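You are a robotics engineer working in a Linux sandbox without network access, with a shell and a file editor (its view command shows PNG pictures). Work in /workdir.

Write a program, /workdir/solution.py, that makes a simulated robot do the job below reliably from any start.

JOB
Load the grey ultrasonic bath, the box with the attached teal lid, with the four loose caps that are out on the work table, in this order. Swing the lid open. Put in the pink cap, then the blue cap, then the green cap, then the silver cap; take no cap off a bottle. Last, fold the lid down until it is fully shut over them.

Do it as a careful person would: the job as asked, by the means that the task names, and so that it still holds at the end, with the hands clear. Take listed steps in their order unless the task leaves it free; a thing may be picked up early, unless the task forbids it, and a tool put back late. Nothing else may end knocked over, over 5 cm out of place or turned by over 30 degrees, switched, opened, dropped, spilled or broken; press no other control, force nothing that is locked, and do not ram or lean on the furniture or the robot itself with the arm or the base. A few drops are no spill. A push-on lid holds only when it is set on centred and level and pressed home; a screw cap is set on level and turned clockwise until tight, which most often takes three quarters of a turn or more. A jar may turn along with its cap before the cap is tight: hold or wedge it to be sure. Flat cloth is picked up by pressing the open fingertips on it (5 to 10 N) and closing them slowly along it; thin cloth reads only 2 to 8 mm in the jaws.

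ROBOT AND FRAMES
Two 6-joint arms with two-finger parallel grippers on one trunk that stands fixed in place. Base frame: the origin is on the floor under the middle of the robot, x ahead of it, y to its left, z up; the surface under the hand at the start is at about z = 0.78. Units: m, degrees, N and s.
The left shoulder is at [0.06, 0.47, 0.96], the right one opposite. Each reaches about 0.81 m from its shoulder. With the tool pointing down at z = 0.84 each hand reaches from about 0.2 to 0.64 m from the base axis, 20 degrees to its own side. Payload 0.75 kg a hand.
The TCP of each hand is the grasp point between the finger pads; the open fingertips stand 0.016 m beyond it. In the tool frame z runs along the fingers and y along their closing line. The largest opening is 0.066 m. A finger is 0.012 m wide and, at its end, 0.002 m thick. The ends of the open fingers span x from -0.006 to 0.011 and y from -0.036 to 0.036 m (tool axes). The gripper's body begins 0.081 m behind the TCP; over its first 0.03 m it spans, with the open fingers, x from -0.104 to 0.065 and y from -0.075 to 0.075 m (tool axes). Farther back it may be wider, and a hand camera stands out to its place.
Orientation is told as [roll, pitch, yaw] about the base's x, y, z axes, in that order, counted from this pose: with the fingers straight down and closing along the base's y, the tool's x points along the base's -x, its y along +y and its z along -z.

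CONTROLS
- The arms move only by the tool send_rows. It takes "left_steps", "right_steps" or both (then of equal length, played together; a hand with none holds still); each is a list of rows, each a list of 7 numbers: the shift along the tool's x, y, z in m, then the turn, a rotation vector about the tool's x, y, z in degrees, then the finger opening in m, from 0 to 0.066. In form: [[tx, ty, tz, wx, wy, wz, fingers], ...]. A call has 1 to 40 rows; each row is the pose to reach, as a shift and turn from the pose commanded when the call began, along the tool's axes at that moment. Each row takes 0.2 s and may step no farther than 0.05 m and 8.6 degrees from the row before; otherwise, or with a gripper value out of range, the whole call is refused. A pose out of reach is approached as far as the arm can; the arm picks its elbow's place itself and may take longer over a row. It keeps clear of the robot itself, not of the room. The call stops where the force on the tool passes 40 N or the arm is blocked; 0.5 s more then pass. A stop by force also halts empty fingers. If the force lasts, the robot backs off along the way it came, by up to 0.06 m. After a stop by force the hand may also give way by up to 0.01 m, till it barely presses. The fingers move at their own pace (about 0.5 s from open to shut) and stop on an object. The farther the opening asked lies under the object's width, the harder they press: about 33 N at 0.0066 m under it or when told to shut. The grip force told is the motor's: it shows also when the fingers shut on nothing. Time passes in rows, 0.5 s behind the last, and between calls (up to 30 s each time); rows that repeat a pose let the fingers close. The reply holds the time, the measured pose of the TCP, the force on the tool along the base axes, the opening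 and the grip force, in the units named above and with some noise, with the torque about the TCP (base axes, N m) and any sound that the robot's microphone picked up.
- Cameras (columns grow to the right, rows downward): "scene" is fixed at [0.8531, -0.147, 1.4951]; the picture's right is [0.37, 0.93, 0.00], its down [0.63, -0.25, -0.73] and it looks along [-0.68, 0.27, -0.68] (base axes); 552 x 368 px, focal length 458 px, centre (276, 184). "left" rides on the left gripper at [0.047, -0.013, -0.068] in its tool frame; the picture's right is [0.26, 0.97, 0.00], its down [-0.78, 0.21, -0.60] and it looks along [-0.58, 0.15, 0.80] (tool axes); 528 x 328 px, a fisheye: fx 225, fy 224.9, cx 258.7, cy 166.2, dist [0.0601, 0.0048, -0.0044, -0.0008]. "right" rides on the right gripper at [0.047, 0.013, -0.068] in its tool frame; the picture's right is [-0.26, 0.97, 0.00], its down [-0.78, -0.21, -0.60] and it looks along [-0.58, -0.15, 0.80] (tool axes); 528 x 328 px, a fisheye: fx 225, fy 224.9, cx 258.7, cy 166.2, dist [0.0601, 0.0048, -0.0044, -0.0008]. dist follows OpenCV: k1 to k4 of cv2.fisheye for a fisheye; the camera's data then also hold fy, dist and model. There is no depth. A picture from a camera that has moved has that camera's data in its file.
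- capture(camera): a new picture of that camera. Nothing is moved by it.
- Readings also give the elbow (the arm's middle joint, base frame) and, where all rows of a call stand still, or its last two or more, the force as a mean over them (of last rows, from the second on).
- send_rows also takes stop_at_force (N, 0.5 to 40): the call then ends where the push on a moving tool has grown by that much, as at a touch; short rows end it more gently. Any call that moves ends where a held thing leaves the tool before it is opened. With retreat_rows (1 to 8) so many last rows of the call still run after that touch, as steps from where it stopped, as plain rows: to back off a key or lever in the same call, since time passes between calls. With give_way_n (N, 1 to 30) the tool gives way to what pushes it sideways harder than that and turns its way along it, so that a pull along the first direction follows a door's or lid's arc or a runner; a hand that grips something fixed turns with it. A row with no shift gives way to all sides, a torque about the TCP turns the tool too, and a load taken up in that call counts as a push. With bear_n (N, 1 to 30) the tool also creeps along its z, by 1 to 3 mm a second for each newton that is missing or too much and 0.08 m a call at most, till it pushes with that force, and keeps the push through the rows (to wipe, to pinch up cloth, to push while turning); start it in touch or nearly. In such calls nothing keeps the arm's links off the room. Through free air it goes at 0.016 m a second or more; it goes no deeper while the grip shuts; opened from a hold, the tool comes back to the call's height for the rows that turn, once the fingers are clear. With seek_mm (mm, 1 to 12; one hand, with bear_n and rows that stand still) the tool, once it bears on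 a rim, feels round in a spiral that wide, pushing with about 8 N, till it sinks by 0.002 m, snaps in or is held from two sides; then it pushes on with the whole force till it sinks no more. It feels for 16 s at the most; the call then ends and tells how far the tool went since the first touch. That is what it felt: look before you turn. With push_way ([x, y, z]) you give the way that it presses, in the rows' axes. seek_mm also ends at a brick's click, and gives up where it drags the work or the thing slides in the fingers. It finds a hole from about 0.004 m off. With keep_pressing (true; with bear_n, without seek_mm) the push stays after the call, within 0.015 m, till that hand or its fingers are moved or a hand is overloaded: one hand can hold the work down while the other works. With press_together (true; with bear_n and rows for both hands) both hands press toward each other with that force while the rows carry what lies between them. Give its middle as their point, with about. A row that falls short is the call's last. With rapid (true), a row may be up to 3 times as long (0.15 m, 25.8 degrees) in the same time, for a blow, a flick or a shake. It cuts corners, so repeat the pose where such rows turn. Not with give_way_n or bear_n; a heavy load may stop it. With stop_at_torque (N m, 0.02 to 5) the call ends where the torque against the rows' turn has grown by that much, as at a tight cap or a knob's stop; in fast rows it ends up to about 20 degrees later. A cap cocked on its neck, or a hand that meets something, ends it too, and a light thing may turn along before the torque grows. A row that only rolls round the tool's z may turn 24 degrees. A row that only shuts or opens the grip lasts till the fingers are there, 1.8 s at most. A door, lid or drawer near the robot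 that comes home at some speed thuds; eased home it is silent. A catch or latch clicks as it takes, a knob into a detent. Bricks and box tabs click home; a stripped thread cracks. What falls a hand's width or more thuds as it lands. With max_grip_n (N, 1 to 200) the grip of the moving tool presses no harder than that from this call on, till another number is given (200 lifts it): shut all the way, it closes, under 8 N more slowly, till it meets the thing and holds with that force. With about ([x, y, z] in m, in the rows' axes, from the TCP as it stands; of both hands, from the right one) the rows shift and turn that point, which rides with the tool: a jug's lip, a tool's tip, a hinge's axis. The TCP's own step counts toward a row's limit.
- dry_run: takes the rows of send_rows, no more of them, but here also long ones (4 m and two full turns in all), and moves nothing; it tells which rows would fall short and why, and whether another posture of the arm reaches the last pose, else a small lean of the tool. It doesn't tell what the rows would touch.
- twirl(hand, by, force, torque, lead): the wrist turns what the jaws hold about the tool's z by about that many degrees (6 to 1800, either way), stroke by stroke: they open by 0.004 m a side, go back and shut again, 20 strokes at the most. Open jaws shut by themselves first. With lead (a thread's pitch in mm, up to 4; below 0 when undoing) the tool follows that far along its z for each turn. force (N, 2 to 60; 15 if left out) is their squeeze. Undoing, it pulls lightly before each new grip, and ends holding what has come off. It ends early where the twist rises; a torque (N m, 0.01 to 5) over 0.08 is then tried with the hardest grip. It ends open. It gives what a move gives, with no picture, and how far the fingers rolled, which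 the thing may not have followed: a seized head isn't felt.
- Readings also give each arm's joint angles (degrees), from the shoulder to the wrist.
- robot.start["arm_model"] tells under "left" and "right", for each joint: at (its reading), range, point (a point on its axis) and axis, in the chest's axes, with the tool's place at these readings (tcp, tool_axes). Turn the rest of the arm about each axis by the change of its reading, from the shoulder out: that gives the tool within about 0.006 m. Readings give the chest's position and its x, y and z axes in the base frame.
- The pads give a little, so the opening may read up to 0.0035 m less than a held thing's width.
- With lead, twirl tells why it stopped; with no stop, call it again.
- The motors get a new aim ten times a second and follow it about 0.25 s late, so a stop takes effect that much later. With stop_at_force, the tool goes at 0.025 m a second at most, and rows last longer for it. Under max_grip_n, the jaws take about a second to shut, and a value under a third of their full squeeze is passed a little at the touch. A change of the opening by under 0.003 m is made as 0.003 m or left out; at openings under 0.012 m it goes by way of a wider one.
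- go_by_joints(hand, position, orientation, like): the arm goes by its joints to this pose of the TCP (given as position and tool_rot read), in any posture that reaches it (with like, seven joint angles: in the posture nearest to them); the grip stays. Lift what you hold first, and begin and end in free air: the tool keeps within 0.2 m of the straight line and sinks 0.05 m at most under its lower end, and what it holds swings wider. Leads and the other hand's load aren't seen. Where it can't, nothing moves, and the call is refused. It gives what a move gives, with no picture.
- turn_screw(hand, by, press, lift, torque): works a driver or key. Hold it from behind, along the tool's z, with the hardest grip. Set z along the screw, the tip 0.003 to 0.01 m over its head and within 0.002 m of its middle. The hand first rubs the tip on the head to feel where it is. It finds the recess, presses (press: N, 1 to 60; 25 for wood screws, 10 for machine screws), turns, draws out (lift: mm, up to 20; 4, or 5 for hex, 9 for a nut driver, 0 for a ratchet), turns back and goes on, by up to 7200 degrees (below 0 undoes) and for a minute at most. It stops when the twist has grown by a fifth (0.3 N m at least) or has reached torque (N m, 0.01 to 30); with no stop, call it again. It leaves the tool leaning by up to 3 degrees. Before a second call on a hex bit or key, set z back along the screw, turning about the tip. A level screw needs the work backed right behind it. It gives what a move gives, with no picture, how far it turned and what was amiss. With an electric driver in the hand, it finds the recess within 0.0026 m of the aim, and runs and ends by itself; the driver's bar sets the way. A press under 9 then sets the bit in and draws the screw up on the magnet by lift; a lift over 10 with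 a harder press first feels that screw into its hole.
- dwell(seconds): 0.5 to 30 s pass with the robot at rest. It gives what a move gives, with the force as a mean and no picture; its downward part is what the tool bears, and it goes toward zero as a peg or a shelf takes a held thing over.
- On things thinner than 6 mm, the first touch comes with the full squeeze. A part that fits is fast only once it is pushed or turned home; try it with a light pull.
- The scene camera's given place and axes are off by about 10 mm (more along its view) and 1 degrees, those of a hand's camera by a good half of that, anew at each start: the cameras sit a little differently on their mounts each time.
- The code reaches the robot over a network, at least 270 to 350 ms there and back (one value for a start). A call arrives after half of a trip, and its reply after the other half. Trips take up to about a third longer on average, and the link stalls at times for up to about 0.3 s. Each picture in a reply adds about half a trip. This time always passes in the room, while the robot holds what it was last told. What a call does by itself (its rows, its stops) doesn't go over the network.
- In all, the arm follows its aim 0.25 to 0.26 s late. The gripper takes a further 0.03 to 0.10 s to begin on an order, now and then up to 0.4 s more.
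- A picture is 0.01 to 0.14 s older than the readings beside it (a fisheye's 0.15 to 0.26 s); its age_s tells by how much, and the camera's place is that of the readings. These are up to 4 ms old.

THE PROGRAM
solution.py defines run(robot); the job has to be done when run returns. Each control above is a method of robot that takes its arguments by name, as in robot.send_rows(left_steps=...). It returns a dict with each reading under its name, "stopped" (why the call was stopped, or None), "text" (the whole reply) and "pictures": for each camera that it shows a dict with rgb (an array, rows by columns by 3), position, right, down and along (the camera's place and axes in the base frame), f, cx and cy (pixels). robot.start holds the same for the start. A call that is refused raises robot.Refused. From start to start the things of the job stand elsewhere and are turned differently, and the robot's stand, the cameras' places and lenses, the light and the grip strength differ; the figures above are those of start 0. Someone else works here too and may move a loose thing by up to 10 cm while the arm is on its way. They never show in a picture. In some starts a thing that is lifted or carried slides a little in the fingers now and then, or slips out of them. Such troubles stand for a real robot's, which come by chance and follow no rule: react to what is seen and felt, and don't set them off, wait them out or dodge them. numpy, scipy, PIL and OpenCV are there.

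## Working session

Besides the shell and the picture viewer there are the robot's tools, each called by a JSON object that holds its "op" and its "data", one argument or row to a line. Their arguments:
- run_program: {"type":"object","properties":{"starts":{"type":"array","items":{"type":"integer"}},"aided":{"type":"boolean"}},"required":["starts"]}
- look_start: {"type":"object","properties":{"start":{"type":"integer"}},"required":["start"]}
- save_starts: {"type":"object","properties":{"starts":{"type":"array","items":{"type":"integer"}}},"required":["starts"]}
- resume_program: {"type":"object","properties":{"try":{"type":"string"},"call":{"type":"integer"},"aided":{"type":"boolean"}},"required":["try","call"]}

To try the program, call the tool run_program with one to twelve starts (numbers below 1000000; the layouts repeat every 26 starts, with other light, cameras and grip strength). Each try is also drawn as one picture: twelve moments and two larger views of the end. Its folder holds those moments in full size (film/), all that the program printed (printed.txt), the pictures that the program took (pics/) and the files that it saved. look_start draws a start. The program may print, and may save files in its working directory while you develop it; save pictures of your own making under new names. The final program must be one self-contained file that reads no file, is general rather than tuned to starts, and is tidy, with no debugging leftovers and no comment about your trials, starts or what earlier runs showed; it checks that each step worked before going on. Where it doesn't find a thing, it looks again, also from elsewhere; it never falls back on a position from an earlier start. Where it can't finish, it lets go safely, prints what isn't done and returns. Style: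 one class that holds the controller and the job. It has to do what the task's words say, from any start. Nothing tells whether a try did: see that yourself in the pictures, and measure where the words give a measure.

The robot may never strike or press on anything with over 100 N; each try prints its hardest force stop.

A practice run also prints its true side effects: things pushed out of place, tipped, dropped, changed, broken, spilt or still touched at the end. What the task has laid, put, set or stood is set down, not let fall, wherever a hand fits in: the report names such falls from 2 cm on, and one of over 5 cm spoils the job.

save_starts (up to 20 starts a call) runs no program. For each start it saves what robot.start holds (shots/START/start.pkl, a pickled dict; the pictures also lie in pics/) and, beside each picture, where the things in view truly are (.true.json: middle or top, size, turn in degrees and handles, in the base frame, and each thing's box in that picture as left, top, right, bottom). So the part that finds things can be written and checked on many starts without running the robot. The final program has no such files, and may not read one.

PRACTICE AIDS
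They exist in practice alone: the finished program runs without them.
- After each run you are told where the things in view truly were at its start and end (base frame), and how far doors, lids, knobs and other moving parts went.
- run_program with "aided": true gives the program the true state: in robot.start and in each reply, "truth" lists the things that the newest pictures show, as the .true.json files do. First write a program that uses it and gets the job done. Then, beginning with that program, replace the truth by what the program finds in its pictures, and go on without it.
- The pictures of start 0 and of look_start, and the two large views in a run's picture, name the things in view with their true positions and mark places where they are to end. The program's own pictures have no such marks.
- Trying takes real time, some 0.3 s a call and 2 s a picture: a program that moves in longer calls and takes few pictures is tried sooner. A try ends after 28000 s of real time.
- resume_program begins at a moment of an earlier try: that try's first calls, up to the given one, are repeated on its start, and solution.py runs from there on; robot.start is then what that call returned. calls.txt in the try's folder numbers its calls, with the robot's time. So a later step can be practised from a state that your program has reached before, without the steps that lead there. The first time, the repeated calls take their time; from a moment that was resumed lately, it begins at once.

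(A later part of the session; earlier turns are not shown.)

```bash
cd /workdir && sed -n 520,1020p solution.py
```

```text
        the fit if at least that share of the outline is met and it isn't too surprising."""
        prior = np.linalg.inv(self.covariance)
        nudges = np.vstack([np.zeros(len(state)), 1e-6 * np.eye(len(state))])
        for reach in reaches:
            points, outward = self.outline(view, part, state)
            pixels = self.part_pixels(view, part, state, points)
            normals = unit(self.part_pixels(view, part, state, points + 1e-4 * outward) - pixels)
            offsets, found = find_edges(view, part, pixels, normals, reach)
            if found.sum() < 6:
                return False
            edges = (pixels + offsets[:, None] * normals)[found]
            for _ in range(3):
                errors = dot(self.part_pixels(view, part, state + nudges, points[found]) - edges,
                             normals[found])
                slopes = (errors[1:] - errors[0]) / 1e-6
                weights = 1 / (1 + (3 * errors[0] / reach) ** 2)
                information = prior + (slopes * weights) @ slopes.T
                pull = prior @ (self.state - state) - slopes @ (weights * errors[0])
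                state = state + np.linalg.solve(information, pull)
        met = (np.abs(errors[0]) < 1.2).sum() / len(points)
        change = state - self.state
        if met < least or change @ prior @ change > surprise:
            return False
        if part == "lid" and (self.lid_misfit(view, state) > 0.2 or self.grazes(view, state)):
            return False
        covariance = np.linalg.inv(information)
        self.state, self.covariance = state, (covariance + covariance.T) / 2
        return True

    def lid_misfit(self, view, state):
        """The share of the lid's face where the picture clearly shows something else."""
        grid = vector(*np.meshgrid(np.linspace(-0.9, 0.9, 12), np.linspace(-0.9, 0.9, 8)), 0.0)
        face = LID_CENTRE + LID_HALF * grid.reshape(-1, 3)
        origin, axes = lid_pose(state)
        face = face[self.in_sight(self.camera_pose(view, state)[0], origin + face @ axes.T, state, False)]
        return (pick(view.kinds["lid"], self.part_pixels(view, "lid", state, face)) == -1).sum() / 96

    def grazes(self, view, state):
        """Whether the lid is seen too nearly from its edge to tell anything."""
        return lid_slant(state, self.camera_pose(view, state)[0]) < 0.33

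    def see_lid(self, view):
        """Update the bath and its lid from a view; if they aren't where they were, search anew."""
        reaches = (8, 5, 3, 2)
        if not self.bath_known:
            state = self.face_handle(view, self.match(view, "lid", 6000))
            self.bath_known = self.fuse(view, "lid", state, reaches, 0.45, 50)
            return self.bath_known
        if self.fuse(view, "lid", self.match(view, "lid"), reaches, 0.2, 50):
            return True
        misplaced = self.lid_misfit(view, self.state) >= 0.3 and not self.grazes(view, self.state)
        if view.camera in HANDS and not misplaced:
            return False
        covariance, place = self.covariance.copy(), self.state[BATH].copy()
        for doubt in (LID_MOVED_DOUBT, BATH_MOVED_DOUBT, np.maximum(LID_MOVED_DOUBT, BATH_MOVED_DOUBT)):
            self.forget(BATH_AND_LID, doubt)
            if self.fuse(view, "lid", self.match(view, "lid", 6000), reaches, 0.5, 25):
                self.move_load(place)
                return True
        self.covariance = covariance
        return False

    def move_load(self, place):
        """The caps in the tank have come along with the bath from this place."""
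        swing = turn(Z, self.state[2] - place[2])[:2, :2]
        for name, cap in self.caps.items():
            if cap.floor == TANK_FLOOR:
                self.state[CAP[name]][:2] = self.state[:2] + swing @ (self.state[CAP[name]][:2] - place[:2])
                self.forget(CAP[name], CAP_DOUBT)

    def face_handle(self, view, state):
        """The shut lid looks alike after half a turn: take the heading where its dark bar is."""
        states = np.array([state, state])
        states[:, 2] = (state[2] + np.array([0, np.pi]) + np.pi) % (2 * np.pi) - np.pi
        bar = BAR + vector(np.linspace(-0.8, 0.8, 9) * BAR_HALF, 0, 0)
        darkest = cv2.erode(view.smooth[..., 1], np.ones((7, 7), np.uint8))
        return states[pick(darkest, self.part_pixels(view, "lid", states, bar)).mean(1).argmin()]

    def in_sight(self, eye, points, state=None, with_lid=True):
        """Whether the lines from the eye to the points pass the bath's walls and its lid."""
        state = self.state if state is None else state
        origin, bath = vector(state[X], state[Y], 0.0), turn(Z, state[2])
        a, b = np.broadcast_arrays((eye - origin) @ bath, (points - origin) @ bath)
        with np.errstate(divide="ignore", invalid="ignore"):
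            corner = np.r_[BODY_HALF + 0.002, RIM - 0.002]
            low, high = (-corner - a) / (b - a), (corner + [0, 0.012, 0] - a) / (b - a)
            enter, leave = np.minimum(low, high).max(-1), np.maximum(low, high).min(-1)
            clear = (enter > leave) | (enter > 1) | (leave < 0)
            at_rim = a + (b - a) * high[..., 2:]
            clear |= ((np.abs(at_rim[..., :2]) < TANK_HALF) & (np.abs(b[..., :2]) < TANK_HALF)).all(-1)
            if with_lid:
                a, b = ((v - HINGE) @ turn(X, -state[LID]) - LID_CENTRE for v in (a, b))
                crossing = a + (b - a) * a[..., 2:] / (a - b)[..., 2:]
                clear &= (a[..., Z] * b[..., Z] > 0) | (np.abs(crossing) > LID_HALF).any(-1)
        return clear

    def spot_cap(self, view, name, rest, area):
        """The place in an area where a cap that rests like this suits the picture best; its score."""
        eye, axes = self.camera_pose(view, self.state)
        kind = view.kinds[name]

        def cost(places):
            centre, R = self.cap_pose(name, places, rest)
            points, outward = cap_outline(apply(back(R), eye - centre), *CAP_SIZE[name])
            rim, beyond, core = (project(view.lens, (centre[:, None] + local @ back(R) - eye) @ axes)
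                                 for local in (points, points + 0.004 * outward, 0.55 * points))
            nx, ny = np.moveaxis(unit(beyond - rim), -1, 0)
            edge = dot(pick(view.edges, rim), vector(nx * nx - ny * ny, 2 * nx * ny))
            filled = (pick(kind, core) == 1).mean(1)
            if name == "silver":
                edge = np.where(pick(view.plain, rim) & pick(view.plain, beyond), edge, 0.1)
                sides = np.sort(vector(*(side.mean(1) for side in np.split(edge, [8, 16, 20, 24], 1))))
                return -(sides @ [0.25, 0.25, 0.2, 0.15, 0.15]) * np.minimum(1.15 * filled, 1) ** 2
            return -(0.8 * edge.mean(1) + 0.2) * filled + 0.3 * (pick(kind, beyond[:, :24]) == 1).mean(1)

        count = max(int(np.prod(area[1] - area[0]) / 0.0012 ** 2), 5000)
        places = self.rng.uniform([*area[0], 0], [*area[1], np.pi], (count, 3))
        centres = self.cap_pose(name, places, rest)[0]
        pixels = self.pixels(view, centres)
        keep = pick(kind, pixels) == 1
        places, centres, pixels = places[keep], centres[keep], pixels[keep]
        keep = self.in_sight(eye, centres)
        keep &= (self.from_bath(centres) == 0) == (rest.floor == TANK_FLOOR)
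        if name == "silver":
            keep &= norm(centres - eye) < 0.45
            for other in self.other_caps(name, rest.floor):
                keep &= norm(centres - other) > (0.035 if rest.floor == TABLE else 0.016)
        if not keep.any():
            return None, 0.0
        size = view.lens["f"] * CAP_SIZE[name][1] / np.median(norm(centres - eye))
        edges = view.edges * (view.plain if name == "silver" else kind == 1)[..., None]
        curved = (cv2.GaussianBlur(norm(edges), (0, 0), size)
                  - norm(cv2.GaussianBlur(edges, (0, 0), size)))
        places = places[keep][np.argsort(-pick(curved, pixels[keep]))[:15000]]
        place, worst = evolve(self.rng, cost, places, np.array([0.002, 0.002, 0.4]), 5, 150)
        return place, -worst

    def from_bath(self, points):
        """The distance of points from the bath's footprint; zero over it."""
        local = (points[..., :2] - self.state[:2]) @ turn(Z, self.state[2])[:2, :2]
        return norm(np.maximum(np.abs(local) - BODY_HALF, 0))

    def see_cap(self, view, name):
        """Update a cap from a view: near its place if that is known, else wherever it may be."""
        cap, where = self.caps[name], CAP[name]
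        if cap.known:
            areas = {cap.floor: self.state[where][:2] + [[-0.025], [0.025]]}
        else:
            areas = {TABLE: self.table + [[0.01, 0], [0, 0]]}
            if name in self.over_tank:
                areas[TANK_FLOOR] = self.state[:2] + [[-0.08], [0.08]]
        eye, options = self.camera_pose(view, self.state)[0], []
        for floor, area in areas.items():
            for lying in (False, True):
                rest = SimpleNamespace(known=True, lying=lying, floor=floor)
                place, score = self.spot_cap(view, name, rest, area)
                if place is not None:
                    change = place - self.state[where]
                    familiar = (rest == cap and norm(change[:2]) < 0.004
                                and not (lying and abs(np.sin(change[2])) > 0.25))
                    far = norm(eye - vector(*place[:2], floor)) > 0.25
                    score -= lying * (0.15 if far and name == "silver" else 0.05)
                    liking = 0.1 * familiar - 0.15 * (lying and name not in self.touched)
                    options.append((score + liking, score, place, rest))
        if not options:
            return False
        place, rest = max(options, key=lambda option: option[0])[2:]
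        score = max(option[1] for option in options if norm((option[2] - place)[:2]) < 0.02)
        if score < (0.5 if name != "silver" else 0.32 if cap.known else 0.48):
            return False
        state = self.state.copy()
        place[2] -= np.pi * np.round((place[2] - state[where][2]) / np.pi)
        state[where] = place if rest.lying else [*place[:2], state[where][2]]
        self.caps[name] = rest
        if cap == rest:
            self.covariance[where, where] += np.diag([0.0004, 0.0004, 0.05]) ** 2
            if self.fuse(view, name, state, (3, 2), 0.4, 14):
                return True
        self.state = state
        self.forget(where, CAP_DOUBT)
        self.fuse(view, name, state, (3, 2), 0.4, 14)
        return True

    def trace_cord(self, view):
        """Note where thin dark things, such as the bath's cord, lie on the table."""
        green = view.smooth[..., 1]
        around = cv2.morphologyEx(green, cv2.MORPH_CLOSE, np.ones((17, 17), np.uint8))
        pixels = self.pixels(view, TABLE_GRID)
        shown = pick(view.valid & (around > 50), pixels)
        shown &= self.in_sight(self.camera_pose(view, self.state)[0], TABLE_GRID)
        self.cord[shown] = pick(green < 0.4 * around, pixels)[shown]
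        self.cord_distance = distance_transform_edt(~self.cord, GRID_STEP)

    def find_table_edge(self, view):
        """Note how far ahead the table begins: at the last line that runs along its whole front."""
        ahead = np.arange(0.18, 0.38, 0.002)
        pixels = self.pixels(view, vector(*np.meshgrid(ahead, np.arange(-0.36, 0.36, 0.01)), TABLE))
        light = np.log(pick(view.smooth[..., 1], pixels) + 6)
        steps = cv2.morphologyEx(light, cv2.MORPH_GRADIENT, np.ones((1, 7), np.uint8)) > 0.1
        shown = pick(view.valid, pixels)
        lines = (steps & shown).sum(0) > 0.55 * shown.sum(0)
        if lines.any():
            self.table[0, X] = ahead[lines].max() - 0.008

    def from_cord(self, points):
        return pick(self.cord_distance, (points[..., :2] - WORK_AREA[0]) / GRID_STEP)

    def cap_centre(self, name):
        return self.part_pose(name, self.state)[0]

    def other_caps(self, name, floor):
        return [self.cap_centre(other) for other, cap in self.caps.items()
                if cap.known and cap.floor == floor and other != name]

    def capture(self, camera):
        return self.prepare(camera, self.robot.capture(camera=camera)["pictures"][camera])

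    def look(self, camera, sought=()):
        """Take a picture and update the bath, the caps of known place and the sought ones."""
        view = self.capture(camera)
        self.seen = set()
        if self.see_lid(view):
            self.seen, self.bath_in_doubt = {"lid"}, False
        elif not self.grazes(view, self.state) and self.lid_misfit(view, self.state) > 0.45:
            self.bath_in_doubt = True
        for name, cap in self.caps.items():
            if self.bath_known and (cap.known or name in sought) and self.see_cap(view, name):
                self.seen.add(name)
        self.trace_cord(view)
        return self.seen

    # ------------------------------------------------------------------------ planning

    def clearances(self, hand, q, gap, skip=(), lid=None):
        """The arm's least distance from each thing in the room, for poses q and lid angles."""
        p, R, elbow = forward(hand, q)
        centres, radii = hand_spheres(hand, gap)
        if self.held or "load" in skip:
            centres, radii = np.vstack([centres, CAP_GRIP]), np.r_[radii, 0.0125]
        wrist = (p - WRIST * R[..., Z])[..., None, :]
        forearm = wrist + np.linspace(0.15, 0.9, 5)[:, None] * (elbow[..., None, :] - wrist)
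        points = np.concatenate([p[..., None, :] + centres @ back(R), forearm], -2)
        radii = np.r_[radii, np.full(5, 0.035)].astype(np.float32)
        tips = (norm(points - p[..., None, :]).reshape(-1, len(radii))[0] < 0.06).astype(np.float32)
        room = list(np.moveaxis(points, -1, 0).astype(np.float32))
        local = (points - vector(*self.state[:2], 0.0)) @ turn(Z, self.state[2])
        x, y, z = bath = list(np.moveaxis(local, -1, 0).astype(np.float32))
        lid = np.array(self.state[LID] if lid is None else lid, np.float32)[..., None]
        dy, dz = y - float(HINGE[Y]), z - RIM
        on_lid = [x, dy * np.cos(lid) - dz * np.sin(lid), dy * np.sin(lid) + dz * np.cos(lid)]

        tank = box_distance([x, y], (0, 0), TANK_HALF - TANK_CORNER) - TANK_CORNER
        body = box_distance(bath, (0, 0.001, 0), (*(BODY_HALF + 0.001), RIM))
        post = [np.abs(x)] + on_lid[1:]
        things = {
            "table": z - TABLE + tips * ("floor" in skip),
            "clutter": box_distance(room, (1.17, 0, 0), (0.5, 1, 1.015)),
            "robot": box_distance(room, (0, 0, 0), (0.2, 1, 0.9)),
            "walls": np.maximum(body, -tank),
            "button": box_distance(bath, (0.042, -0.06, 0.836), (0.012, 0.008, 0.012)),
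            "hinges": box_distance(bath, HINGE + [0, 0.002, -0.004], (0.062, 0.008, 0.01)),
            "lid": box_distance(on_lid, LID_CENTRE, LID_HALF),
            "posts": box_distance(post, (BAR_HALF, BAR[Y], 0.017), (BAR_RADIUS, BAR_RADIUS, 0.012)),
            "bar": box_distance(on_lid, BAR, (BAR_HALF, BAR_RADIUS, BAR_RADIUS)) + tips * ("bar" in skip)}
        for name, cap in self.caps.items():
            if cap.known and name not in skip:
                cx, cy, cz = self.cap_centre(name).tolist()
                radius, half = CAP_SIZE[name]
                across = np.hypot(room[X] - cx, room[Y] - cy)
                size = (half, radius) if cap.lying else (radius, half)
                things[name] = box_distance([across, z], (0, cz), size) + 0.006 * (cap.floor > TABLE)
        if self.stance[OTHER[hand]] is not None and "other hand" not in skip:
            tool, axes, _ = forward(OTHER[hand], self.stance[OTHER[hand]])
            things["other hand"] = np.minimum.reduce([
                box_distance(np.moveaxis(((points - tool) @ axes).astype(np.float32), -1, 0), *box)
                for box in HAND_BOXES])
        return np.stack([(distance - radii).min(-1) for distance in things.values()], -1)

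    def move_cost(self, hand, q, gap, lid=None, skip=(), wanted=0.014):
        """How near the joints' limits and the things about each of these joint paths comes."""
        lid = np.broadcast_to(self.state[LID] if lid is None else lid, q.shape[:2])
        read = q - self.state[OFFSETS[hand]]
        excess = np.maximum(LOWEST - read, read - HIGHEST).max(1)
        jumps = (np.abs(np.diff(q, axis=1)) > 60 * DEG).any((1, 2))
        cost = (np.maximum(excess / (5 * DEG) + 1.5, 0) ** 2).sum(1)
        cost += (np.maximum(46 * DEG - read[..., 2].min(1), 0) / (8 * DEG)) ** 2
        cost += UNSAFE * ((excess > 0).any(1) + jumps)
        near = np.nonzero((excess < 3 * DEG).all(1))[0]
        cost += 10 * UNSAFE
        for some in np.array_split(near, len(near) // 100 + 1):
            if len(some):
                free = self.clearances(hand, q[some], gap, skip, lid[some]).min(1)
                cost[some] += ((np.maximum(wanted - free, 0) * 3.5 / wanted) ** 2).sum(1)
                cost[some] += UNSAFE * ((free < 0.002).any(1) - 10)
        return cost

    def search(self, hand, shape, ranges, gap, skip=(), wanted=0.014, tries=2500):
        """The best move of a kind. shape turns rows of parameters into the tool's positions and
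        orientations along the move, the lid's angles with them and a cost of its own."""
        low, high = np.array(ranges, float).T

        def cost(rows):
            p, R, lid, extra = shape(rows)
            return self.move_cost(hand, inverse(hand, p, R), gap, lid, skip, wanted) + extra

        move = SimpleNamespace(hand=hand, shape=shape, weigh=cost, bounds=(low, high), gap=gap)
        results = []
        while len(results) < 4 and all(worst > 10 for _, worst in results):
            population = self.rng.uniform(low, high, (tries, len(low)))
            results.append(evolve(self.rng, cost, population, 0.25 * (high - low), 10, 160, move.bounds))
        self.improve(move, np.array([choice for choice, _ in results]), 0.01, 2)
        return move

    def improve(self, move, population, spread, rounds):
        """Search on from these parameters, and give the move the best ones and their joint path."""
        low, high = move.bounds
        move.choice, move.cost = evolve(self.rng, move.weigh, population, spread * (high - low),
                                        rounds, 160, move.bounds)
        p, R = move.shape(move.choice[None])[:2]
        move.path = inverse(move.hand, p[0], R[0])

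    def refresh(self, move):
        """Fit a move to the newest estimate; whether it is still safe."""
        self.improve(move, move.choice[None], 0.0, 0)
        if move.cost >= UNSAFE:
            self.improve(move, move.choice[None], 0.03, 4)
        return move.cost < UNSAFE

    def plan_view(self, hand, targets, distance, tried, squareness):
        """A pose whose camera looks at these points from about so far, above the fingertips, and
        which is unlike the tried ones. Several points span a face, which is seen squarely."""
        sight = np.array([-np.sin(18 * DEG), 0, np.cos(18 * DEG)])
        now = self.true_joints(hand)

        def shape(rows):
            R = aimed(*rows.T[:3])
            eye = targets.mean(0) - rows[:, 3:] * (R @ sight)
            p = eye - R @ self.mounts[hand]
            q = inverse(hand, p, R)
            extra = 30 * (1 - self.in_sight(eye[:, None], targets).mean(1))
            extra += ((rows[:, 3] - distance) / 0.03) ** 2 + 0.3 * norm(q - now)
            if len(targets) > 1:
                face = unit(np.cross(targets[1] - targets[0], targets[2] - targets[0]))
                extra += 150 * np.maximum(squareness - np.abs(R @ sight @ face), 0) ** 2
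            for posture in tried:
                extra += 8 * np.exp(-(norm((q - posture) * [2, 2, 1.5, 1, 1, 0.6]) / (75 * DEG)) ** 2)
            return p[:, None], R[:, None], None, extra

        ranges = [(-np.pi, np.pi), (-60 * DEG, 60 * DEG), (-55 * DEG, 55 * DEG),
                  (distance - 0.04, distance + 0.1)]
        return self.search(hand, shape, ranges, WIDE_OPEN, ("other hand",), wanted=0.06)

    def plan_leg(self, hand, hold, end):
        """Pinch the lid by its bar or its edge, swing it to an angle and back away from it.
        The tool may roll round the bar and lean about its closing line on the way."""
        point, reach, rolls = LID_HOLDS[hold]
        along = np.r_[0, 0, np.linspace(0, 1, 9), 1, 1]
        backing = np.r_[0.055, 0.025, np.zeros(9), 0.025, 0.055][:, None]

        def shape(rows):
            flip, slide, roll, last_roll, lean, last_lean = rows.T[:, :, None]
            lid = self.state[LID] + along * (end - self.state[LID])
            origin, axes = lid_pose(vector(*self.state[BATH], lid))
            R = (axes @ turn(X, -roll - along * (last_roll - roll))
                 @ turn(Y, lean + along * (last_lean - lean)) @ turn(Z, np.pi * flip.round()) @ DOWN)
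            p = origin + apply(axes, point + vector(slide, 0, 0)) - R @ LID_GRIP - backing * R[..., Z]
            extra = (last_roll - roll) ** 2 + ((last_lean - lean) / (25 * DEG)) ** 2
            if hold == "bar":
                extra += (slide / reach) ** 2 + (lean ** 2 + last_lean ** 2) / (35 * DEG) ** 2
            else:
                extra += ((np.abs(slide) - reach) / 0.025) ** 2 + (lean ** 2 + last_lean ** 2) / 2
            return p, R, lid, extra[:, 0]

        ranges = [(0, 1), (-reach, reach), rolls, rolls] + 2 * [(-90 * DEG, 90 * DEG)]
        move = self.search(hand, shape, ranges, LID_GAP, (hold,), tries=6000)
        move.hold, move.end = hold, end
        return move

    def plan_swing(self, end):
        """The legs that bring the lid to an angle: one hand's, or, where the raised bar is out of
        reach, a leg at the bar and one at the edge, with a handover between them."""
        start = self.state[LID]
        holds = list(LID_HOLDS) if min(start, end) > LID_STAYS else ["bar"]
        options = [[self.plan_leg(hand, hold, end)] for hand in HANDS for hold in holds]
        if min(legs[0].cost for legs in options) > HANDOVER_COST and abs(end - start) > 70 * DEG:
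            first, second = ("bar", "edge") if end > start else ("edge", "bar")
            for middle in HANDOVER_ANGLES:
                for hand in HANDS:
                    leg = self.plan_leg(hand, first, middle)
                    self.state[LID], self.stance[hand] = middle, leg.path[-3]
                    options.append([leg, self.plan_leg(OTHER[hand], second, end)])
                    self.state[LID], self.stance[hand] = start, None
        costs = [sum(leg.cost for leg in legs) if len(legs) == 1
                 else max(leg.cost for leg in legs) + HANDOVER_COST for legs in options]
        if min(costs) >= UNSAFE:
            raise RuntimeError("no safe way to swing the lid")
        return options[np.argmin(costs)]

    def plan_pick(self, hand, name, best_lean=0.0):
        """Come down on a cap, if possible with the lean at which it is to be set down."""
        backing = np.array([0.07, 0.045, 0.02, 0.0])[:, None]
        gap = 2 * CAP_SIZE[name][0] + 0.018

        def shape(rows):
            heading, lean, side, upward = rows.T
            centre, axes = self.part_pose(name, self.state)
            if self.caps[name].lying:
                along = self.state[CAP[name]][2]
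                heading = along + np.pi * ((heading - along) / np.pi).round()
            R = aimed(heading, lean, side)
            grip = centre + [0, 0, 0.001 if self.caps[name].lying else 0.0055]
            away = unit(vector(0, 0, upward) - (1 - upward[:, None]) * R[..., Z])
            p = (grip - R @ CAP_GRIP)[:, None] + backing * away[:, None]
            extra = (side / (5 * DEG)) ** 2 + (lean / (45 * DEG)) ** 2 + upward ** 2
            for across in (-0.45 * gap, 0.45 * gap):
                extra += 3 * np.exp(-(self.from_cord(grip + across * R[..., Y]) / 0.008) ** 2)
            if not self.caps[name].lying:
                extra += ((lean - best_lean) / (15 * DEG)) ** 2
            for failed in self.failed_picks:
                extra += 6 * np.exp(2 * ((R * failed).sum((1, 2)) - 3))
            farther_out = inverse(hand, p[:, :1] + [[0.04], [0.08]] * away[:, None], R[:, None])
            room = self.clearances(hand, farther_out, gap).min((1, 2))
            extra += (np.maximum(0.035 - room, 0) / 0.008) ** 2
            return p, R[:, None], None, extra

        ranges = [(-np.pi, np.pi), (-55 * DEG, 55 * DEG), (-15 * DEG, 15 * DEG), (0, 1)]
        return self.search(hand, shape, ranges, gap, (name, "floor"), wanted=0.018)

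    def plan_put(self, hand, name, hold=None, taker=None):
        """Set a cap down in the tank, or on the table for a taker. hold is its centre and axis in
        the tool; without it, the cap is taken to be upright in the fingers however they lean."""
        floor = TABLE if taker else TANK_FLOOR
        radius, half = CAP_SIZE[name]
        rising = np.array([0.105, 0.08, 0.06, 0.04, 0.02, 0.0])[:, None]
        others = self.other_caps(name, floor)

        def shape(rows):
            x, y, height, heading, lean, side, upward = rows.T
            R = aimed(heading, lean, side)
            if hold is None:
                offset, upright = R @ CAP_GRIP - [0, 0, 0.0055], np.cos(side)
            else:
                offset, upright = R @ hold[0], np.minimum(np.abs((R @ hold[1])[:, Z]), 1)
            centre = vector(x, y, floor + height + half * upright + radius * np.sqrt(1 - upright ** 2))
            extra = (height / 0.005) ** 2 + (np.maximum(height - 0.012, 0) / 0.001) ** 2
            if not self.caps[name].lying:
                extra += np.minimum(np.arccos(upright) / (12 * DEG), 4) ** 2
            if floor == TANK_FLOOR:
                extra += 2 * np.exp(-(x / 0.022) ** 2) + 1.5 * np.exp(-(y / 0.012) ** 2)
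                centre = centre @ turn(Z, self.state[2]).T + vector(*self.state[:2], 0.0)
            else:
                stretch = norm((centre - SHOULDER[taker])[:, :2])
                extra += (np.maximum(stretch - 0.54, 0) / 0.02) ** 2
                extra += (np.maximum(self.table[0, X] + 0.07 - x, 0) / 0.012) ** 2
                extra += 20 * np.exp(-(self.from_cord(centre) / 0.025) ** 2)
                extra += 20 * np.exp(-(self.from_bath(centre) / 0.04) ** 2)
            for other in others:
                apart = norm((centre - other)[:, :2])
                extra += 4 * np.exp(-(apart / (0.03 if floor == TANK_FLOOR else 0.06)) ** 2)
                extra += (np.maximum(0.029 - apart, 0) / 0.0015) ** 2
            away = vector(0, 0, upward) - (1 - upward[:, None]) * R[..., Z]
            p = (centre - offset)[:, None] + rising * (away / away[:, 2:])[:, None]
            tips = p[:, -1, Z] + (R @ [PAD_X, 0, 0.016])[:, Z] - floor
            return p, R[:, None], None, extra + UNSAFE * (tips < 0.004)

        area = [(-0.052, 0.052), (-0.022, 0.022)] if floor == TANK_FLOOR else [(0.29, 0.55), (-0.25, 0.25)]
        ranges = area + [(0.001, 0.018), (-np.pi, np.pi), (-55 * DEG, 55 * DEG),
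                         (-35 * DEG, 35 * DEG), (0, 1)]
        move = self.search(hand, shape, ranges, 2 * radius + 0.007, (name, "floor", "load"), tries=8000)
        move.floor, move.taker = floor, taker
        return move

    def hold_of(self, name, q, hand):
        """A cap's centre and axis in the tool once the fingers have shut on it at these joints."""
        p, R, _ = forward(hand, q)
        centre, axes = self.part_pose(name, self.state)
        return (centre - p) @ R * [1, 0, 1], unit(axes[:, Z] @ R * [1, 0, 1])

    def plan_carry(self, hand, name, taker=None):
        """One hand's pick of a cap and its put, matched to each other."""
        put = self.plan_put(hand, name, taker=taker)
        take = self.plan_pick(hand, name, put.choice[4])
        ease = put.cost
        if max(take.cost, put.cost) < UNSAFE:
            put = self.plan_put(hand, name, self.hold_of(name, take.path[-1], hand), taker)
        return SimpleNamespace(take=take, put=put, ease=ease, cost=take.cost + put.cost)

    def plan_transfer(self, name, may_relay):
        """How to pick a cap and where to put it: into the tank, or, if no hand can do both well,
        on the table for the hand that reaches best into the tank."""
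        options = [self.plan_carry(hand, name) for hand in HANDS]
        giver = min(options, key=lambda option: option.take.cost).take.hand
        best = min(options, key=lambda option: option.ease)
        if may_relay and all(option.cost > best.ease + RELAY_COST for option in options):
            relay = self.plan_carry(giver, name, best.put.hand)
            place = self.state[CAP[name]].copy()
            self.state[CAP[name]][:2] = relay.put.choice[:2]
            relay.cost += self.plan_carry(best.put.hand, name).cost + RELAY_COST - relay.put.cost / 2
            self.state[CAP[name]] = place
            options.append(relay)
        options = [option for option in options if max(option.take.cost, option.put.cost) < UNSAFE]
```

```bash
cd /workdir && sed -n 1020,1520p solution.py
```

```text
        options = [option for option in options if max(option.take.cost, option.put.cost) < UNSAFE]
        return min(options, key=lambda option: option.cost, default=None)

    def plan_route(self, hand, goal):
        """Joint angles that lead through free air from where the arm is to the goal, with the
        elbow bent and a load kept low."""
        start = self.true_joints(hand)
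        times = 1.5 - 1.5 * np.cos(np.linspace(0, np.pi, 40))
        blend = np.maximum(1 - np.abs(times[:, None] - np.arange(4)), 0)

        def corners(rows):
            return np.linspace(start, goal, 4) + np.pad(rows.reshape(-1, 2, 6), ((0, 0), (1, 1), (0, 0)))

        def cost(rows):
            path = blend @ corners(rows)
            p, R, _ = forward(hand, path)
            steps = norm(np.diff(p, axis=1)) + 0.1 * norm(np.diff(R, axis=1)).max(-1)
            free = self.clearances(hand, path, max(self.gap[hand], 0.02))
            at_ends = free[0, [0, -1]].min(0)
            swept = (free[:, 1:] + free[:, :-1] - steps[..., None]).min(1) / 2
            grazing = np.maximum(np.minimum(at_ends - 0.005, 0.004) - swept, 0).sum(1)
            closing_in = np.maximum(np.minimum(at_ends, 0.03) - free.min(1), 0) / 0.006
            crowding = np.maximum(0.04 - free[:, 1:], 0) / 0.01
            read = corners(rows)[:, 1:3] - self.state[OFFSETS[hand]]
            beyond = np.maximum(np.maximum(LOWEST - read, read - HIGHEST), 0).sum((1, 2))
            stretch = (np.maximum(50 * DEG - read[..., 2], 0) / (8 * DEG)) ** 2
            height = np.maximum(p[..., Z].max(1) - max(0.99, *p[0, [0, -1], Z]), 0) / 0.05
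            return (dot(closing_in, closing_in) + 10 * dot(dot(crowding, crowding), steps) + norm(rows)
                    + stretch.mean(1) + (1 if self.held else 0.2) * height
                    + 1000 * (beyond + grazing) + UNSAFE * (grazing > 0))

        straight = np.zeros((1, 12))
        if cost(straight)[0] < 1.5:
            return goal[None]
        spread = np.tile([10, 14, 14, 20, 15, 30], 2) * DEG
        for tries in (100, 300, 600):
            detours = self.rng.normal(size=(tries, 12)) * spread * self.rng.uniform(0, 1.5, (tries, 1))
            best, worst = evolve(self.rng, cost, np.vstack([straight, detours]), spread / 2, 6, tries // 2)
            if worst < tries / 10:
                break
        if worst >= UNSAFE:
            raise RuntimeError(f"no free way for the {hand} arm")
        return corners(best[None])[0, 1:]

    # ------------------------------------------------------------------------ moving

    def read_joints(self, hand):
        return inverse(hand, *self.tool_reading(hand))

    def true_joints(self, hand):
        return self.read_joints(hand) + self.state[OFFSETS[hand]]

    def opening(self, hand):
        return self.reading[f"{hand}_finger_gap"]

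    def send(self, hand, rows, **options):
        """Send rows; whether they ran to their end. After a stop, or a row that falls short, the
        commanded pose is known only roughly."""
        self.reading = self.robot.send_rows(**{f"{hand}_steps": rows}, **options)
        if self.reading["stopped"]:
            self.command[hand] = self.read_joints(hand)
        if self.reading["stopped"] or "out of reach" in self.reading["text"]:
            self.adrift.add(hand)
        return not self.reading["stopped"]

    def drive(self, hand, path, pace, settle):
        """Send the rows for a path of true joint angles; whether they ran to their end. Each joint
        is led by the lag that friction gives it in its direction. What lag remains is learnt."""
        start = self.read_joints(hand)
        goals = paced(hand, np.vstack([start, path - self.state[OFFSETS[hand]]]), pace)
        lags = [start - self.command[hand]]
        for goal, step in zip(goals[1:], np.diff(goals, axis=0)):
            bounds = joint_lags(hand, goal) + self.extra_lag[hand]
            lags.append(np.clip(lags[-1] - 25 * step, *bounds))
        commands = subdivide(hand, goals - lags, 0.045, 8.2 * DEG)[1:]
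        commands = np.vstack([commands] + settle * [commands[-1]])
        for part in np.array_split(commands, len(commands) // 40 + 1):
            origin, axes, _ = forward(hand, self.command[hand])
            p, R, _ = forward(hand, part)
            turns = Rotation.from_matrix(axes.T @ R).as_rotvec(degrees=True)
            rows = np.c_[(p - origin) @ axes, turns, np.full(len(p), self.gap[hand])]
            finished = self.send(hand, rows.tolist())
            self.stance[hand] = self.true_joints(hand)
            if not finished:
                return False
            self.command[hand] = part[-1]
        lag = self.read_joints(hand) - commands[-1]
        surplus = ((bounds == lags[-1]) | [lag < bounds[0], lag > bounds[1]]) * (lag - bounds)
        if hand in self.adrift:
            self.command[hand] = self.command[hand] + 0.8 * surplus.sum(0)
        elif settle > 1:
            self.extra_lag[hand] = np.clip(self.extra_lag[hand] + 0.7 * surplus, -DEG, DEG)
        return True

    def follow(self, hand, path, pace=1.0, settle=1):
        """Go along a path; whether the arm got there. The friction of a nearly straight arm can set
        off the force stop; it then goes on more slowly. Any other force may have moved the bath."""
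        for _ in range(5):
            path = subdivide(hand, np.vstack([self.true_joints(hand), path]), 0.01, 2 * DEG)[1:]
            if self.drive(hand, path, pace, settle):
                return True
            if "force" not in self.reading["stopped"]:
                break
            if self.read_joints(hand)[2] > 50 * DEG:
                self.bath_in_doubt = True
                break
            nearest = norm(path - self.true_joints(hand)).argmin()
            path, pace = path[min(nearest + 1, len(path) - 1):], min(0.6 * pace, 0.3)
        return False

    def reach(self, hand, path, tolerance=0.0015):
        """Follow a short path slowly, then correct till the tool is at its end."""
        arrived = self.follow(hand, path, 0.4, settle=3)
        for slack in (0, 0, 0.001, 0.002, 0.004):
            now = self.true_joints(hand)
            if not arrived or self.miss(hand, path[-1]) < tolerance + slack:
                break
            goal = np.where(np.abs(path[-1:] - now) > 0.08 * DEG, path[-1:], now)
            arrived = self.follow(hand, goal, settle=3)
        return arrived and self.miss(hand, path[-1]) < tolerance + 0.005

    def miss(self, hand, q):
        return norm(forward(hand, self.true_joints(hand))[0] - forward(hand, q)[0])

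    def grip(self, hand, gap, force=CAP_FORCE):
        """Move the fingers alone; gives the opening at which they come to rest."""
        self.gap[hand] = gap
        for _ in range(2):
            if self.send(hand, [[0, 0, 0, 0, 0, 0, gap]] * 2, max_grip_n=force):
                break
        return self.opening(hand)

    def open_up(self, hand):
        """Free the camera's view by opening the fingers wide, if there is room for that."""
        room = self.clearances(hand, self.true_joints(hand), WIDE_OPEN).min()
        if self.gap[hand] < WIDE_OPEN and room > 0.012:
            self.grip(hand, WIDE_OPEN)

    def travel(self, hand, goal):
        return self.follow(hand, self.plan_route(hand, goal), 0.7 if self.held else 1.0)

    def park(self, hand):
        """Bring a hand to its place aside; there a commanded pose that has drifted is set right."""
        joints = inverse(hand, PARKING[hand], DOWN)
        if self.stance[hand] is not None:
            for _ in range(3):
                if self.travel(hand, joints + self.state[OFFSETS[hand]]):
                    break
            else:
                raise RuntimeError(f"the {hand} arm is held up")
        if hand in self.adrift or norm(self.tool_reading(hand)[0] - PARKING[hand]) > 0.01:
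            self.reading = self.robot.go_by_joints(hand=hand, position=PARKING[hand].tolist(),
                                                   orientation=[0, 0, 0])
            self.command[hand] = joints
            self.adrift.discard(hand)
        self.stance[hand] = None

    def park_both(self):
        for hand in HANDS:
            self.park(hand)

    def call_up(self, hand):
        """Make ready for this hand to work alone."""
        self.park(OTHER[hand])
        if hand in self.adrift:
            self.park(hand)

    def back_out(self, move):
        """Leave along a move's way in, from wherever the hand has got to."""
        for _ in range(2):
            nearest = np.argmin([self.miss(move.hand, q) for q in move.path])
            if self.follow(move.hand, move.path[max(nearest - 1, 0)::-1], 0.5):
                return

    # ------------------------------------------------------------------------ the job

    def inspect(self, hands, targets, distance, tried, sought=(), squareness=0.95):
        """Look at these points with the better placed of the hands; gives what was seen.
        The posture is added to the tried ones."""
        move = min((self.plan_view(hand, targets, distance, tried, squareness) for hand in hands),
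                   key=lambda move: move.cost + 3 * (self.stance[move.hand] is None))
        tried.append(move.path[0])
        if move.cost >= UNSAFE:
            return set()
        self.call_up(move.hand)
        self.travel(move.hand, move.path[0])
        self.open_up(move.hand)
        return self.look(move.hand, sought)

    def inspect_lid(self, hands, tried, sought=()):
        origin, axes = lid_pose(self.state)
        corners = origin + (LID_CENTRE + LID_HALF * SQUARE) @ axes.T
        return "lid" in self.inspect(hands, corners, 0.22, tried, sought, 0.72)

    def calibrate(self):
        """Learn each camera's mount from the fingertips, find the bath, and learn each arm's
        errors from views of the lid in postures that differ as much as they can."""
        self.park_both()
        for hand in HANDS:
            for gap in (0.03, WIDE_OPEN):
                self.grip(hand, gap)
                view = self.capture(hand)
                self.fuse(view, "fingers", self.match(view, "fingers"), (5, 3, 2), 0.6, 30)
        overview = self.capture("scene")
        self.look("scene", ("pink", "blue", "green"))
        for hand, ahead in zip(2 * HANDS, (0.42, 0.42, 0.52, 0.52)):
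            if not self.bath_known:
                self.inspect([hand], [ahead, 0.05 * SIDE[hand], RIM] + 0.1 * SQUARE, 0.33, [])
        if not self.bath_known:
            raise RuntimeError("the bath was not found")
        for hand in HANDS:
            tried, good = [], 0
            while good < 5 and len(tried) < 9:
                good += self.inspect_lid([hand], tried, CAP_SIZE)
            if good < 3:
                raise RuntimeError(f"the {hand} camera did not make out the lid")
        self.find_table_edge(overview)

    def measure_lid(self, hands=HANDS):
        """Find the lid's angle and the bath's place again after they have changed."""
        tried = []
        views = "lid" in self.look("scene")
        if self.bath_in_doubt:
            self.park_both()
            views = "lid" in self.look("scene")
        while views < 3 and len(tried) < 4:
            views += 2 * self.inspect_lid(hands, tried)
        if not views:
            raise RuntimeError("the lid was not seen")

    def bath_stays(self, hand):
        """Look at the bath before reaching for it; whether it still is about where it was."""
        before = self.state[BATH].copy()
        self.look("scene")
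        self.look(hand)
        return not self.bath_in_doubt and norm((self.state[BATH] - before) * [1, 1, 0.1]) < 0.015

    def lid_moved(self, angle, doubt):
        """The lid has been led to about this angle, which may have dragged the bath a little."""
        self.state[LID] = angle
        self.forget(slice(LID, LID + 1), [doubt])
        self.covariance[BATH, BATH] += np.diag([0.002, 0.002, 1.0 * DEG]) ** 2

    def take_lid(self, leg):
        """Pinch the lid at the beginning of a leg; whether it is held."""
        hand = leg.hand
        self.gap[hand] = LID_GAP
        if not self.travel(hand, leg.path[0]):
            return False
        self.open_up(hand)
        if not self.bath_stays(hand):
            return False
        self.grip(hand, LID_GAP)
        if self.refresh(leg) and self.reach(hand, leg.path[:2], 0.003) and self.reach(hand, leg.path[2:3]):
            width = self.grip(hand, 0.0, LID_FORCE)
            if width < 0.012 and (leg.hold == "edge" or width > 0.003):
                return True
        self.leave_lid(hand)
        return False

    def leave_lid(self, hand):
        """Let go of the lid and draw back; over a shut lid the fingers open as far as there is room."""
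        p, R, _ = forward(hand, self.true_joints(hand))
        path = inverse(hand, p - np.array([[0], [0.025], [0.055]]) * R[:, Z], R)
        gaps = [gap for gap in (0.026, 0.032, 0.038) if self.state[LID] < LID_SHUT
                and self.clearances(hand, path, gap, ("bar",)).min() > 0.004]
        self.grip(hand, max(gaps, default=LID_GAP - 0.004))
        self.follow(hand, np.clip(path[1:], LOWEST - 3 * DEG, HIGHEST + 3 * DEG), 0.4)

    def carry_lid(self, hand, path, end):
        """Swing the held lid along a path, and ease it through the last degrees to its end."""
        degrees = max(round(abs(end - self.state[LID]) / DEG), 14)
        path = resample(path, np.arange(len(path)), degrees + 1)
        gentle = step_sizes(hand, path[-11:], *ROW).sum() / 35 if end < LID_SHUT else 0.2
        arrived = (self.follow(hand, path[2:-10], 0.4, settle=0)
                   and self.follow(hand, path[-10:], gentle))
        self.lid_moved(max(end, 0), (5 if arrived else 40) * DEG)
        return arrived

    def swing_lid(self, end):
        """One attempt to swing the lid to an angle."""
        self.park_both()
        start, holder = self.state[LID], None
        for leg in self.plan_swing(end):
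            if holder:
                self.look("scene")
                leg = self.plan_leg(leg.hand, leg.hold, end)
            if leg.cost >= UNSAFE or not self.take_lid(leg):
                if holder:
                    self.carry_lid(holder.hand, holder.path[-3:1:-1], start)
                break
            if holder:
                self.leave_lid(holder.hand)
                self.park(holder.hand)
            holder = leg
            if not self.carry_lid(leg.hand, leg.path[2:-2], leg.end):
                break
        if holder:
            self.leave_lid(holder.hand)

    def set_lid(self, end, done):
        """Swing the lid till the pictures show that it is where it should be."""
        for _ in range(4):
            if done(self.state[LID]):
                return
            self.swing_lid(end)
            self.measure_lid()
        if not done(self.state[LID]):
            raise RuntimeError(f"the lid stays at {self.state[LID] / DEG:.0f} degrees")

    def find_cap(self, name):
        """Search for a cap: from the fixed camera, then place by place, beginning where it was."""
        centre = vector(*self.state[:2], TABLE + 0.012)
        spots = [centre + turn(Z, self.state[2]) @ [x, y, 0]
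                 for x, y in ((0.14, 0), (-0.14, 0), (0, 0.12), (0, -0.11))]
        spots += [vector(x, y, centre[Z]) for x in (0.31, 0.45, 0.58) for y in (-0.32, -0.17, 0.17, 0.32)]
        spots += [vector(0.31, 0.0, centre[Z])]
        spots.sort(key=lambda spot: norm(spot - self.cap_centre(name)))
        if name in self.over_tank:
            spots.insert(0, centre + [0, 0, TANK_FLOOR - TABLE])
        if name in self.look("scene", [name]):
            return True
        tried = [[] for _ in spots]
        return any(name in self.inspect(HANDS, spot + 0.02 * SQUARE, distance, postures, [name])
                   for distance in (0.2, 0.16) for spot, postures in zip(spots, tried))

    def survey(self):
        """Find the caps that haven't been seen yet, so that the arms keep clear of them."""
        for name in CAP_SIZE:
            if not self.caps[name].known:
                self.state[CAP[name]][:2] = self.state[:2]
                self.find_cap(name)

    def confirm_cap(self, name):
        """See a cap at its place, from elsewhere if need be; else the place is no longer known."""
        tried = []
        while name not in self.seen and len(tried) < 3:
            self.inspect(HANDS, self.cap_centre(name)[None], 0.16, tried)
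        self.caps[name].known = name in self.seen

    def cap_stays(self, name, hand, must_see):
        """Look at a cap that is about to be taken; whether it still is about where it was."""
        before, lying = self.cap_centre(name), self.caps[name].lying
        if name not in self.look(hand):
            self.caps[name].known = False
            self.caps[name].known = name in self.look(hand, [name]) or not must_see
        cap = self.caps[name]
        return cap.known and cap.lying == lying and norm(self.cap_centre(name) - before) < 0.012

    def holds_cap(self, hand, name):
        return abs(self.opening(hand) - 2 * CAP_SIZE[name][0] + 0.001) < 0.005

    def pick_cap(self, name, move):
        """Take a cap and lift it; gives its hold in the tool, or None if it isn't held."""
        hand = move.hand
        self.call_up(hand)
        self.gap[hand] = move.gap
        if not (self.travel(hand, move.path[0]) and self.cap_stays(name, hand, True)):
            return None
        self.improve(move, move.choice[None], 0.03, 3)
        there = (move.cost < UNSAFE and self.reach(hand, move.path[:-1], 0.003)
                 and self.cap_stays(name, hand, False) and self.refresh(move))
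        if there:
            self.touched.add(name)
            there = self.reach(hand, move.path[-1:])
        hold = self.hold_of(name, self.true_joints(hand), hand)
        if there:
            self.grip(hand, 0.0)
            self.caps[name].known = False
            if self.holds_cap(hand, name):
                self.held = (hand, name)
                self.over_tank.discard(name)
            else:
                self.grip(hand, move.gap)
        self.back_out(move)
        return hold if self.held else None

    def put_cap(self, name, move):
        """Carry the held cap to a place and set it down; whether it was let go there. So light a
        thing can cling to a finger, so they open a little more as soon as they are just over it."""
        hand = move.hand
        if not (self.travel(hand, move.path[0]) and self.holds_cap(hand, name) and self.bath_stays(hand)):
            return False
        there = (self.refresh(move) and self.reach(hand, move.path[:3], 0.002)
                 and self.reach(hand, move.path[3:5], 0.002)
                 and (self.reach(hand, move.path[5:], 0.002) or self.miss(hand, move.path[5]) < 0.013))
        if there and self.holds_cap(hand, name):
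            p, R, _ = forward(hand, self.true_joints(hand))
            self.grip(hand, move.gap)
            self.held = None
            self.state[CAP[name]][:2] = (p + R @ CAP_GRIP)[:2]
            self.forget(CAP[name], CAP_DOUBT)
            self.caps[name].known, self.caps[name].floor = True, move.floor
            if move.floor == TANK_FLOOR:
                self.over_tank.add(name)
            self.follow(hand, move.path[4:5], 0.5)
            self.grip(hand, move.gap + 0.004)
        self.back_out(move)
        return not self.held

    def cap_lost(self, hand, name):
        """The cap has left the fingers: it is to be sought from below the hand."""
        self.held = None
        self.caps[name].known = False
        self.state[CAP[name]][:2] = self.tool_reading(hand)[0][:2]
        if self.from_bath(self.cap_centre(name)) < 0.07:
            self.over_tank.add(name)
        self.reading = self.robot.dwell(seconds=2)
        self.grip(hand, LID_GAP)

    def deliver(self, name, put, hold):
        """Set the held cap down as planned, trying other ways if that fails; then look at it."""
        hand = put.hand
        taker = put.taker
        for attempt in range(4):
            if not self.holds_cap(hand, name):
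                self.cap_lost(hand, name)
                return
            if attempt:
                if self.bath_in_doubt:
                    self.measure_lid([OTHER[hand]])
                self.call_up(hand)
                put = self.plan_put(hand, name, hold, taker if attempt < 3 else hand)
            if put.cost < UNSAFE and self.put_cap(name, put):
                break
        else:
            raise RuntimeError(f"the {name} cap could not be set down")
        self.open_up(hand)
        self.look(hand)
        self.confirm_cap(name)

    def load_cap(self, name):
        """Go on till the cap is seen in the tank, or went down into it and is seen nowhere else."""
        relays, self.failed_picks = 0, []
        for attempts_left in range(12, -1, -1):
            if not (self.caps[name].known or self.find_cap(name)):
                if name not in self.over_tank:
                    raise RuntimeError(f"the {name} cap was not found")
                print(f"The {name} cap went down over the tank and is seen nowhere else.")
                return
            if self.caps[name].floor == TANK_FLOOR:
                return
            if not attempts_left:
                raise RuntimeError(f"the {name} cap could not be brought into the tank")
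            if self.bath_in_doubt:
                self.measure_lid()
            self.set_lid(LID_OPEN, lambda angle: angle > LID_STAYS)
            self.park_both()
            plan = self.plan_transfer(name, relays < 3)
            if plan is None:
                self.caps[name].known = False
                continue
            hold = self.pick_cap(name, plan.take)
            if hold is None:
                self.failed_picks.append(forward(plan.take.hand, plan.take.path[-1])[1])
            else:
                relays += plan.put.floor == TABLE
                self.deliver(name, plan.put, hold)

    def check_load(self):
        """Make sure that the caps are all still in the tank."""
        for name in [name for name, cap in self.caps.items() if cap.known and name not in self.seen]:
            self.confirm_cap(name)
            self.load_cap(name)

    def give_up(self):
        """Set down what is held, and take the hands away."""
        try:
            if self.held:
                hand, name = self.held
                self.put_cap(name, self.plan_put(hand, name, taker=hand))
            for hand in HANDS:
                if not self.held and self.gap[hand] == 0:
                    self.leave_lid(hand)
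                self.park(hand)
        except self.troubles as error:
            print(f"The hands stay where they are: {error}")

    def run(self):
        """Do the steps in their order; each checks its own outcome and raises if it has failed."""
        steps = [("find the bath", self.calibrate),
                 ("find the caps", self.survey),
                 ("open the lid", lambda: self.set_lid(LID_OPEN, lambda angle: angle > LID_OPEN_ENOUGH))]
        steps += [(f"put in the {name} cap", lambda name=name: self.load_cap(name)) for name in CAP_SIZE]
        steps += [("check the load", self.check_load),
                  ("shut the lid", lambda: self.set_lid(LID_HOME, lambda angle: angle < LID_SHUT)),
                  ("clear the hands", self.park_both)]
        for number, (_, step) in enumerate(steps):
            try:
                step()
            except self.troubles as error:
                self.give_up()
                print(f"Stopped: {error}. Not done: {', '.join(text for text, _ in steps[number:])}.")
                return
        print("The four caps are in the bath and its lid is shut.")


def run(robot):
    BathLoader(robot).run()
```

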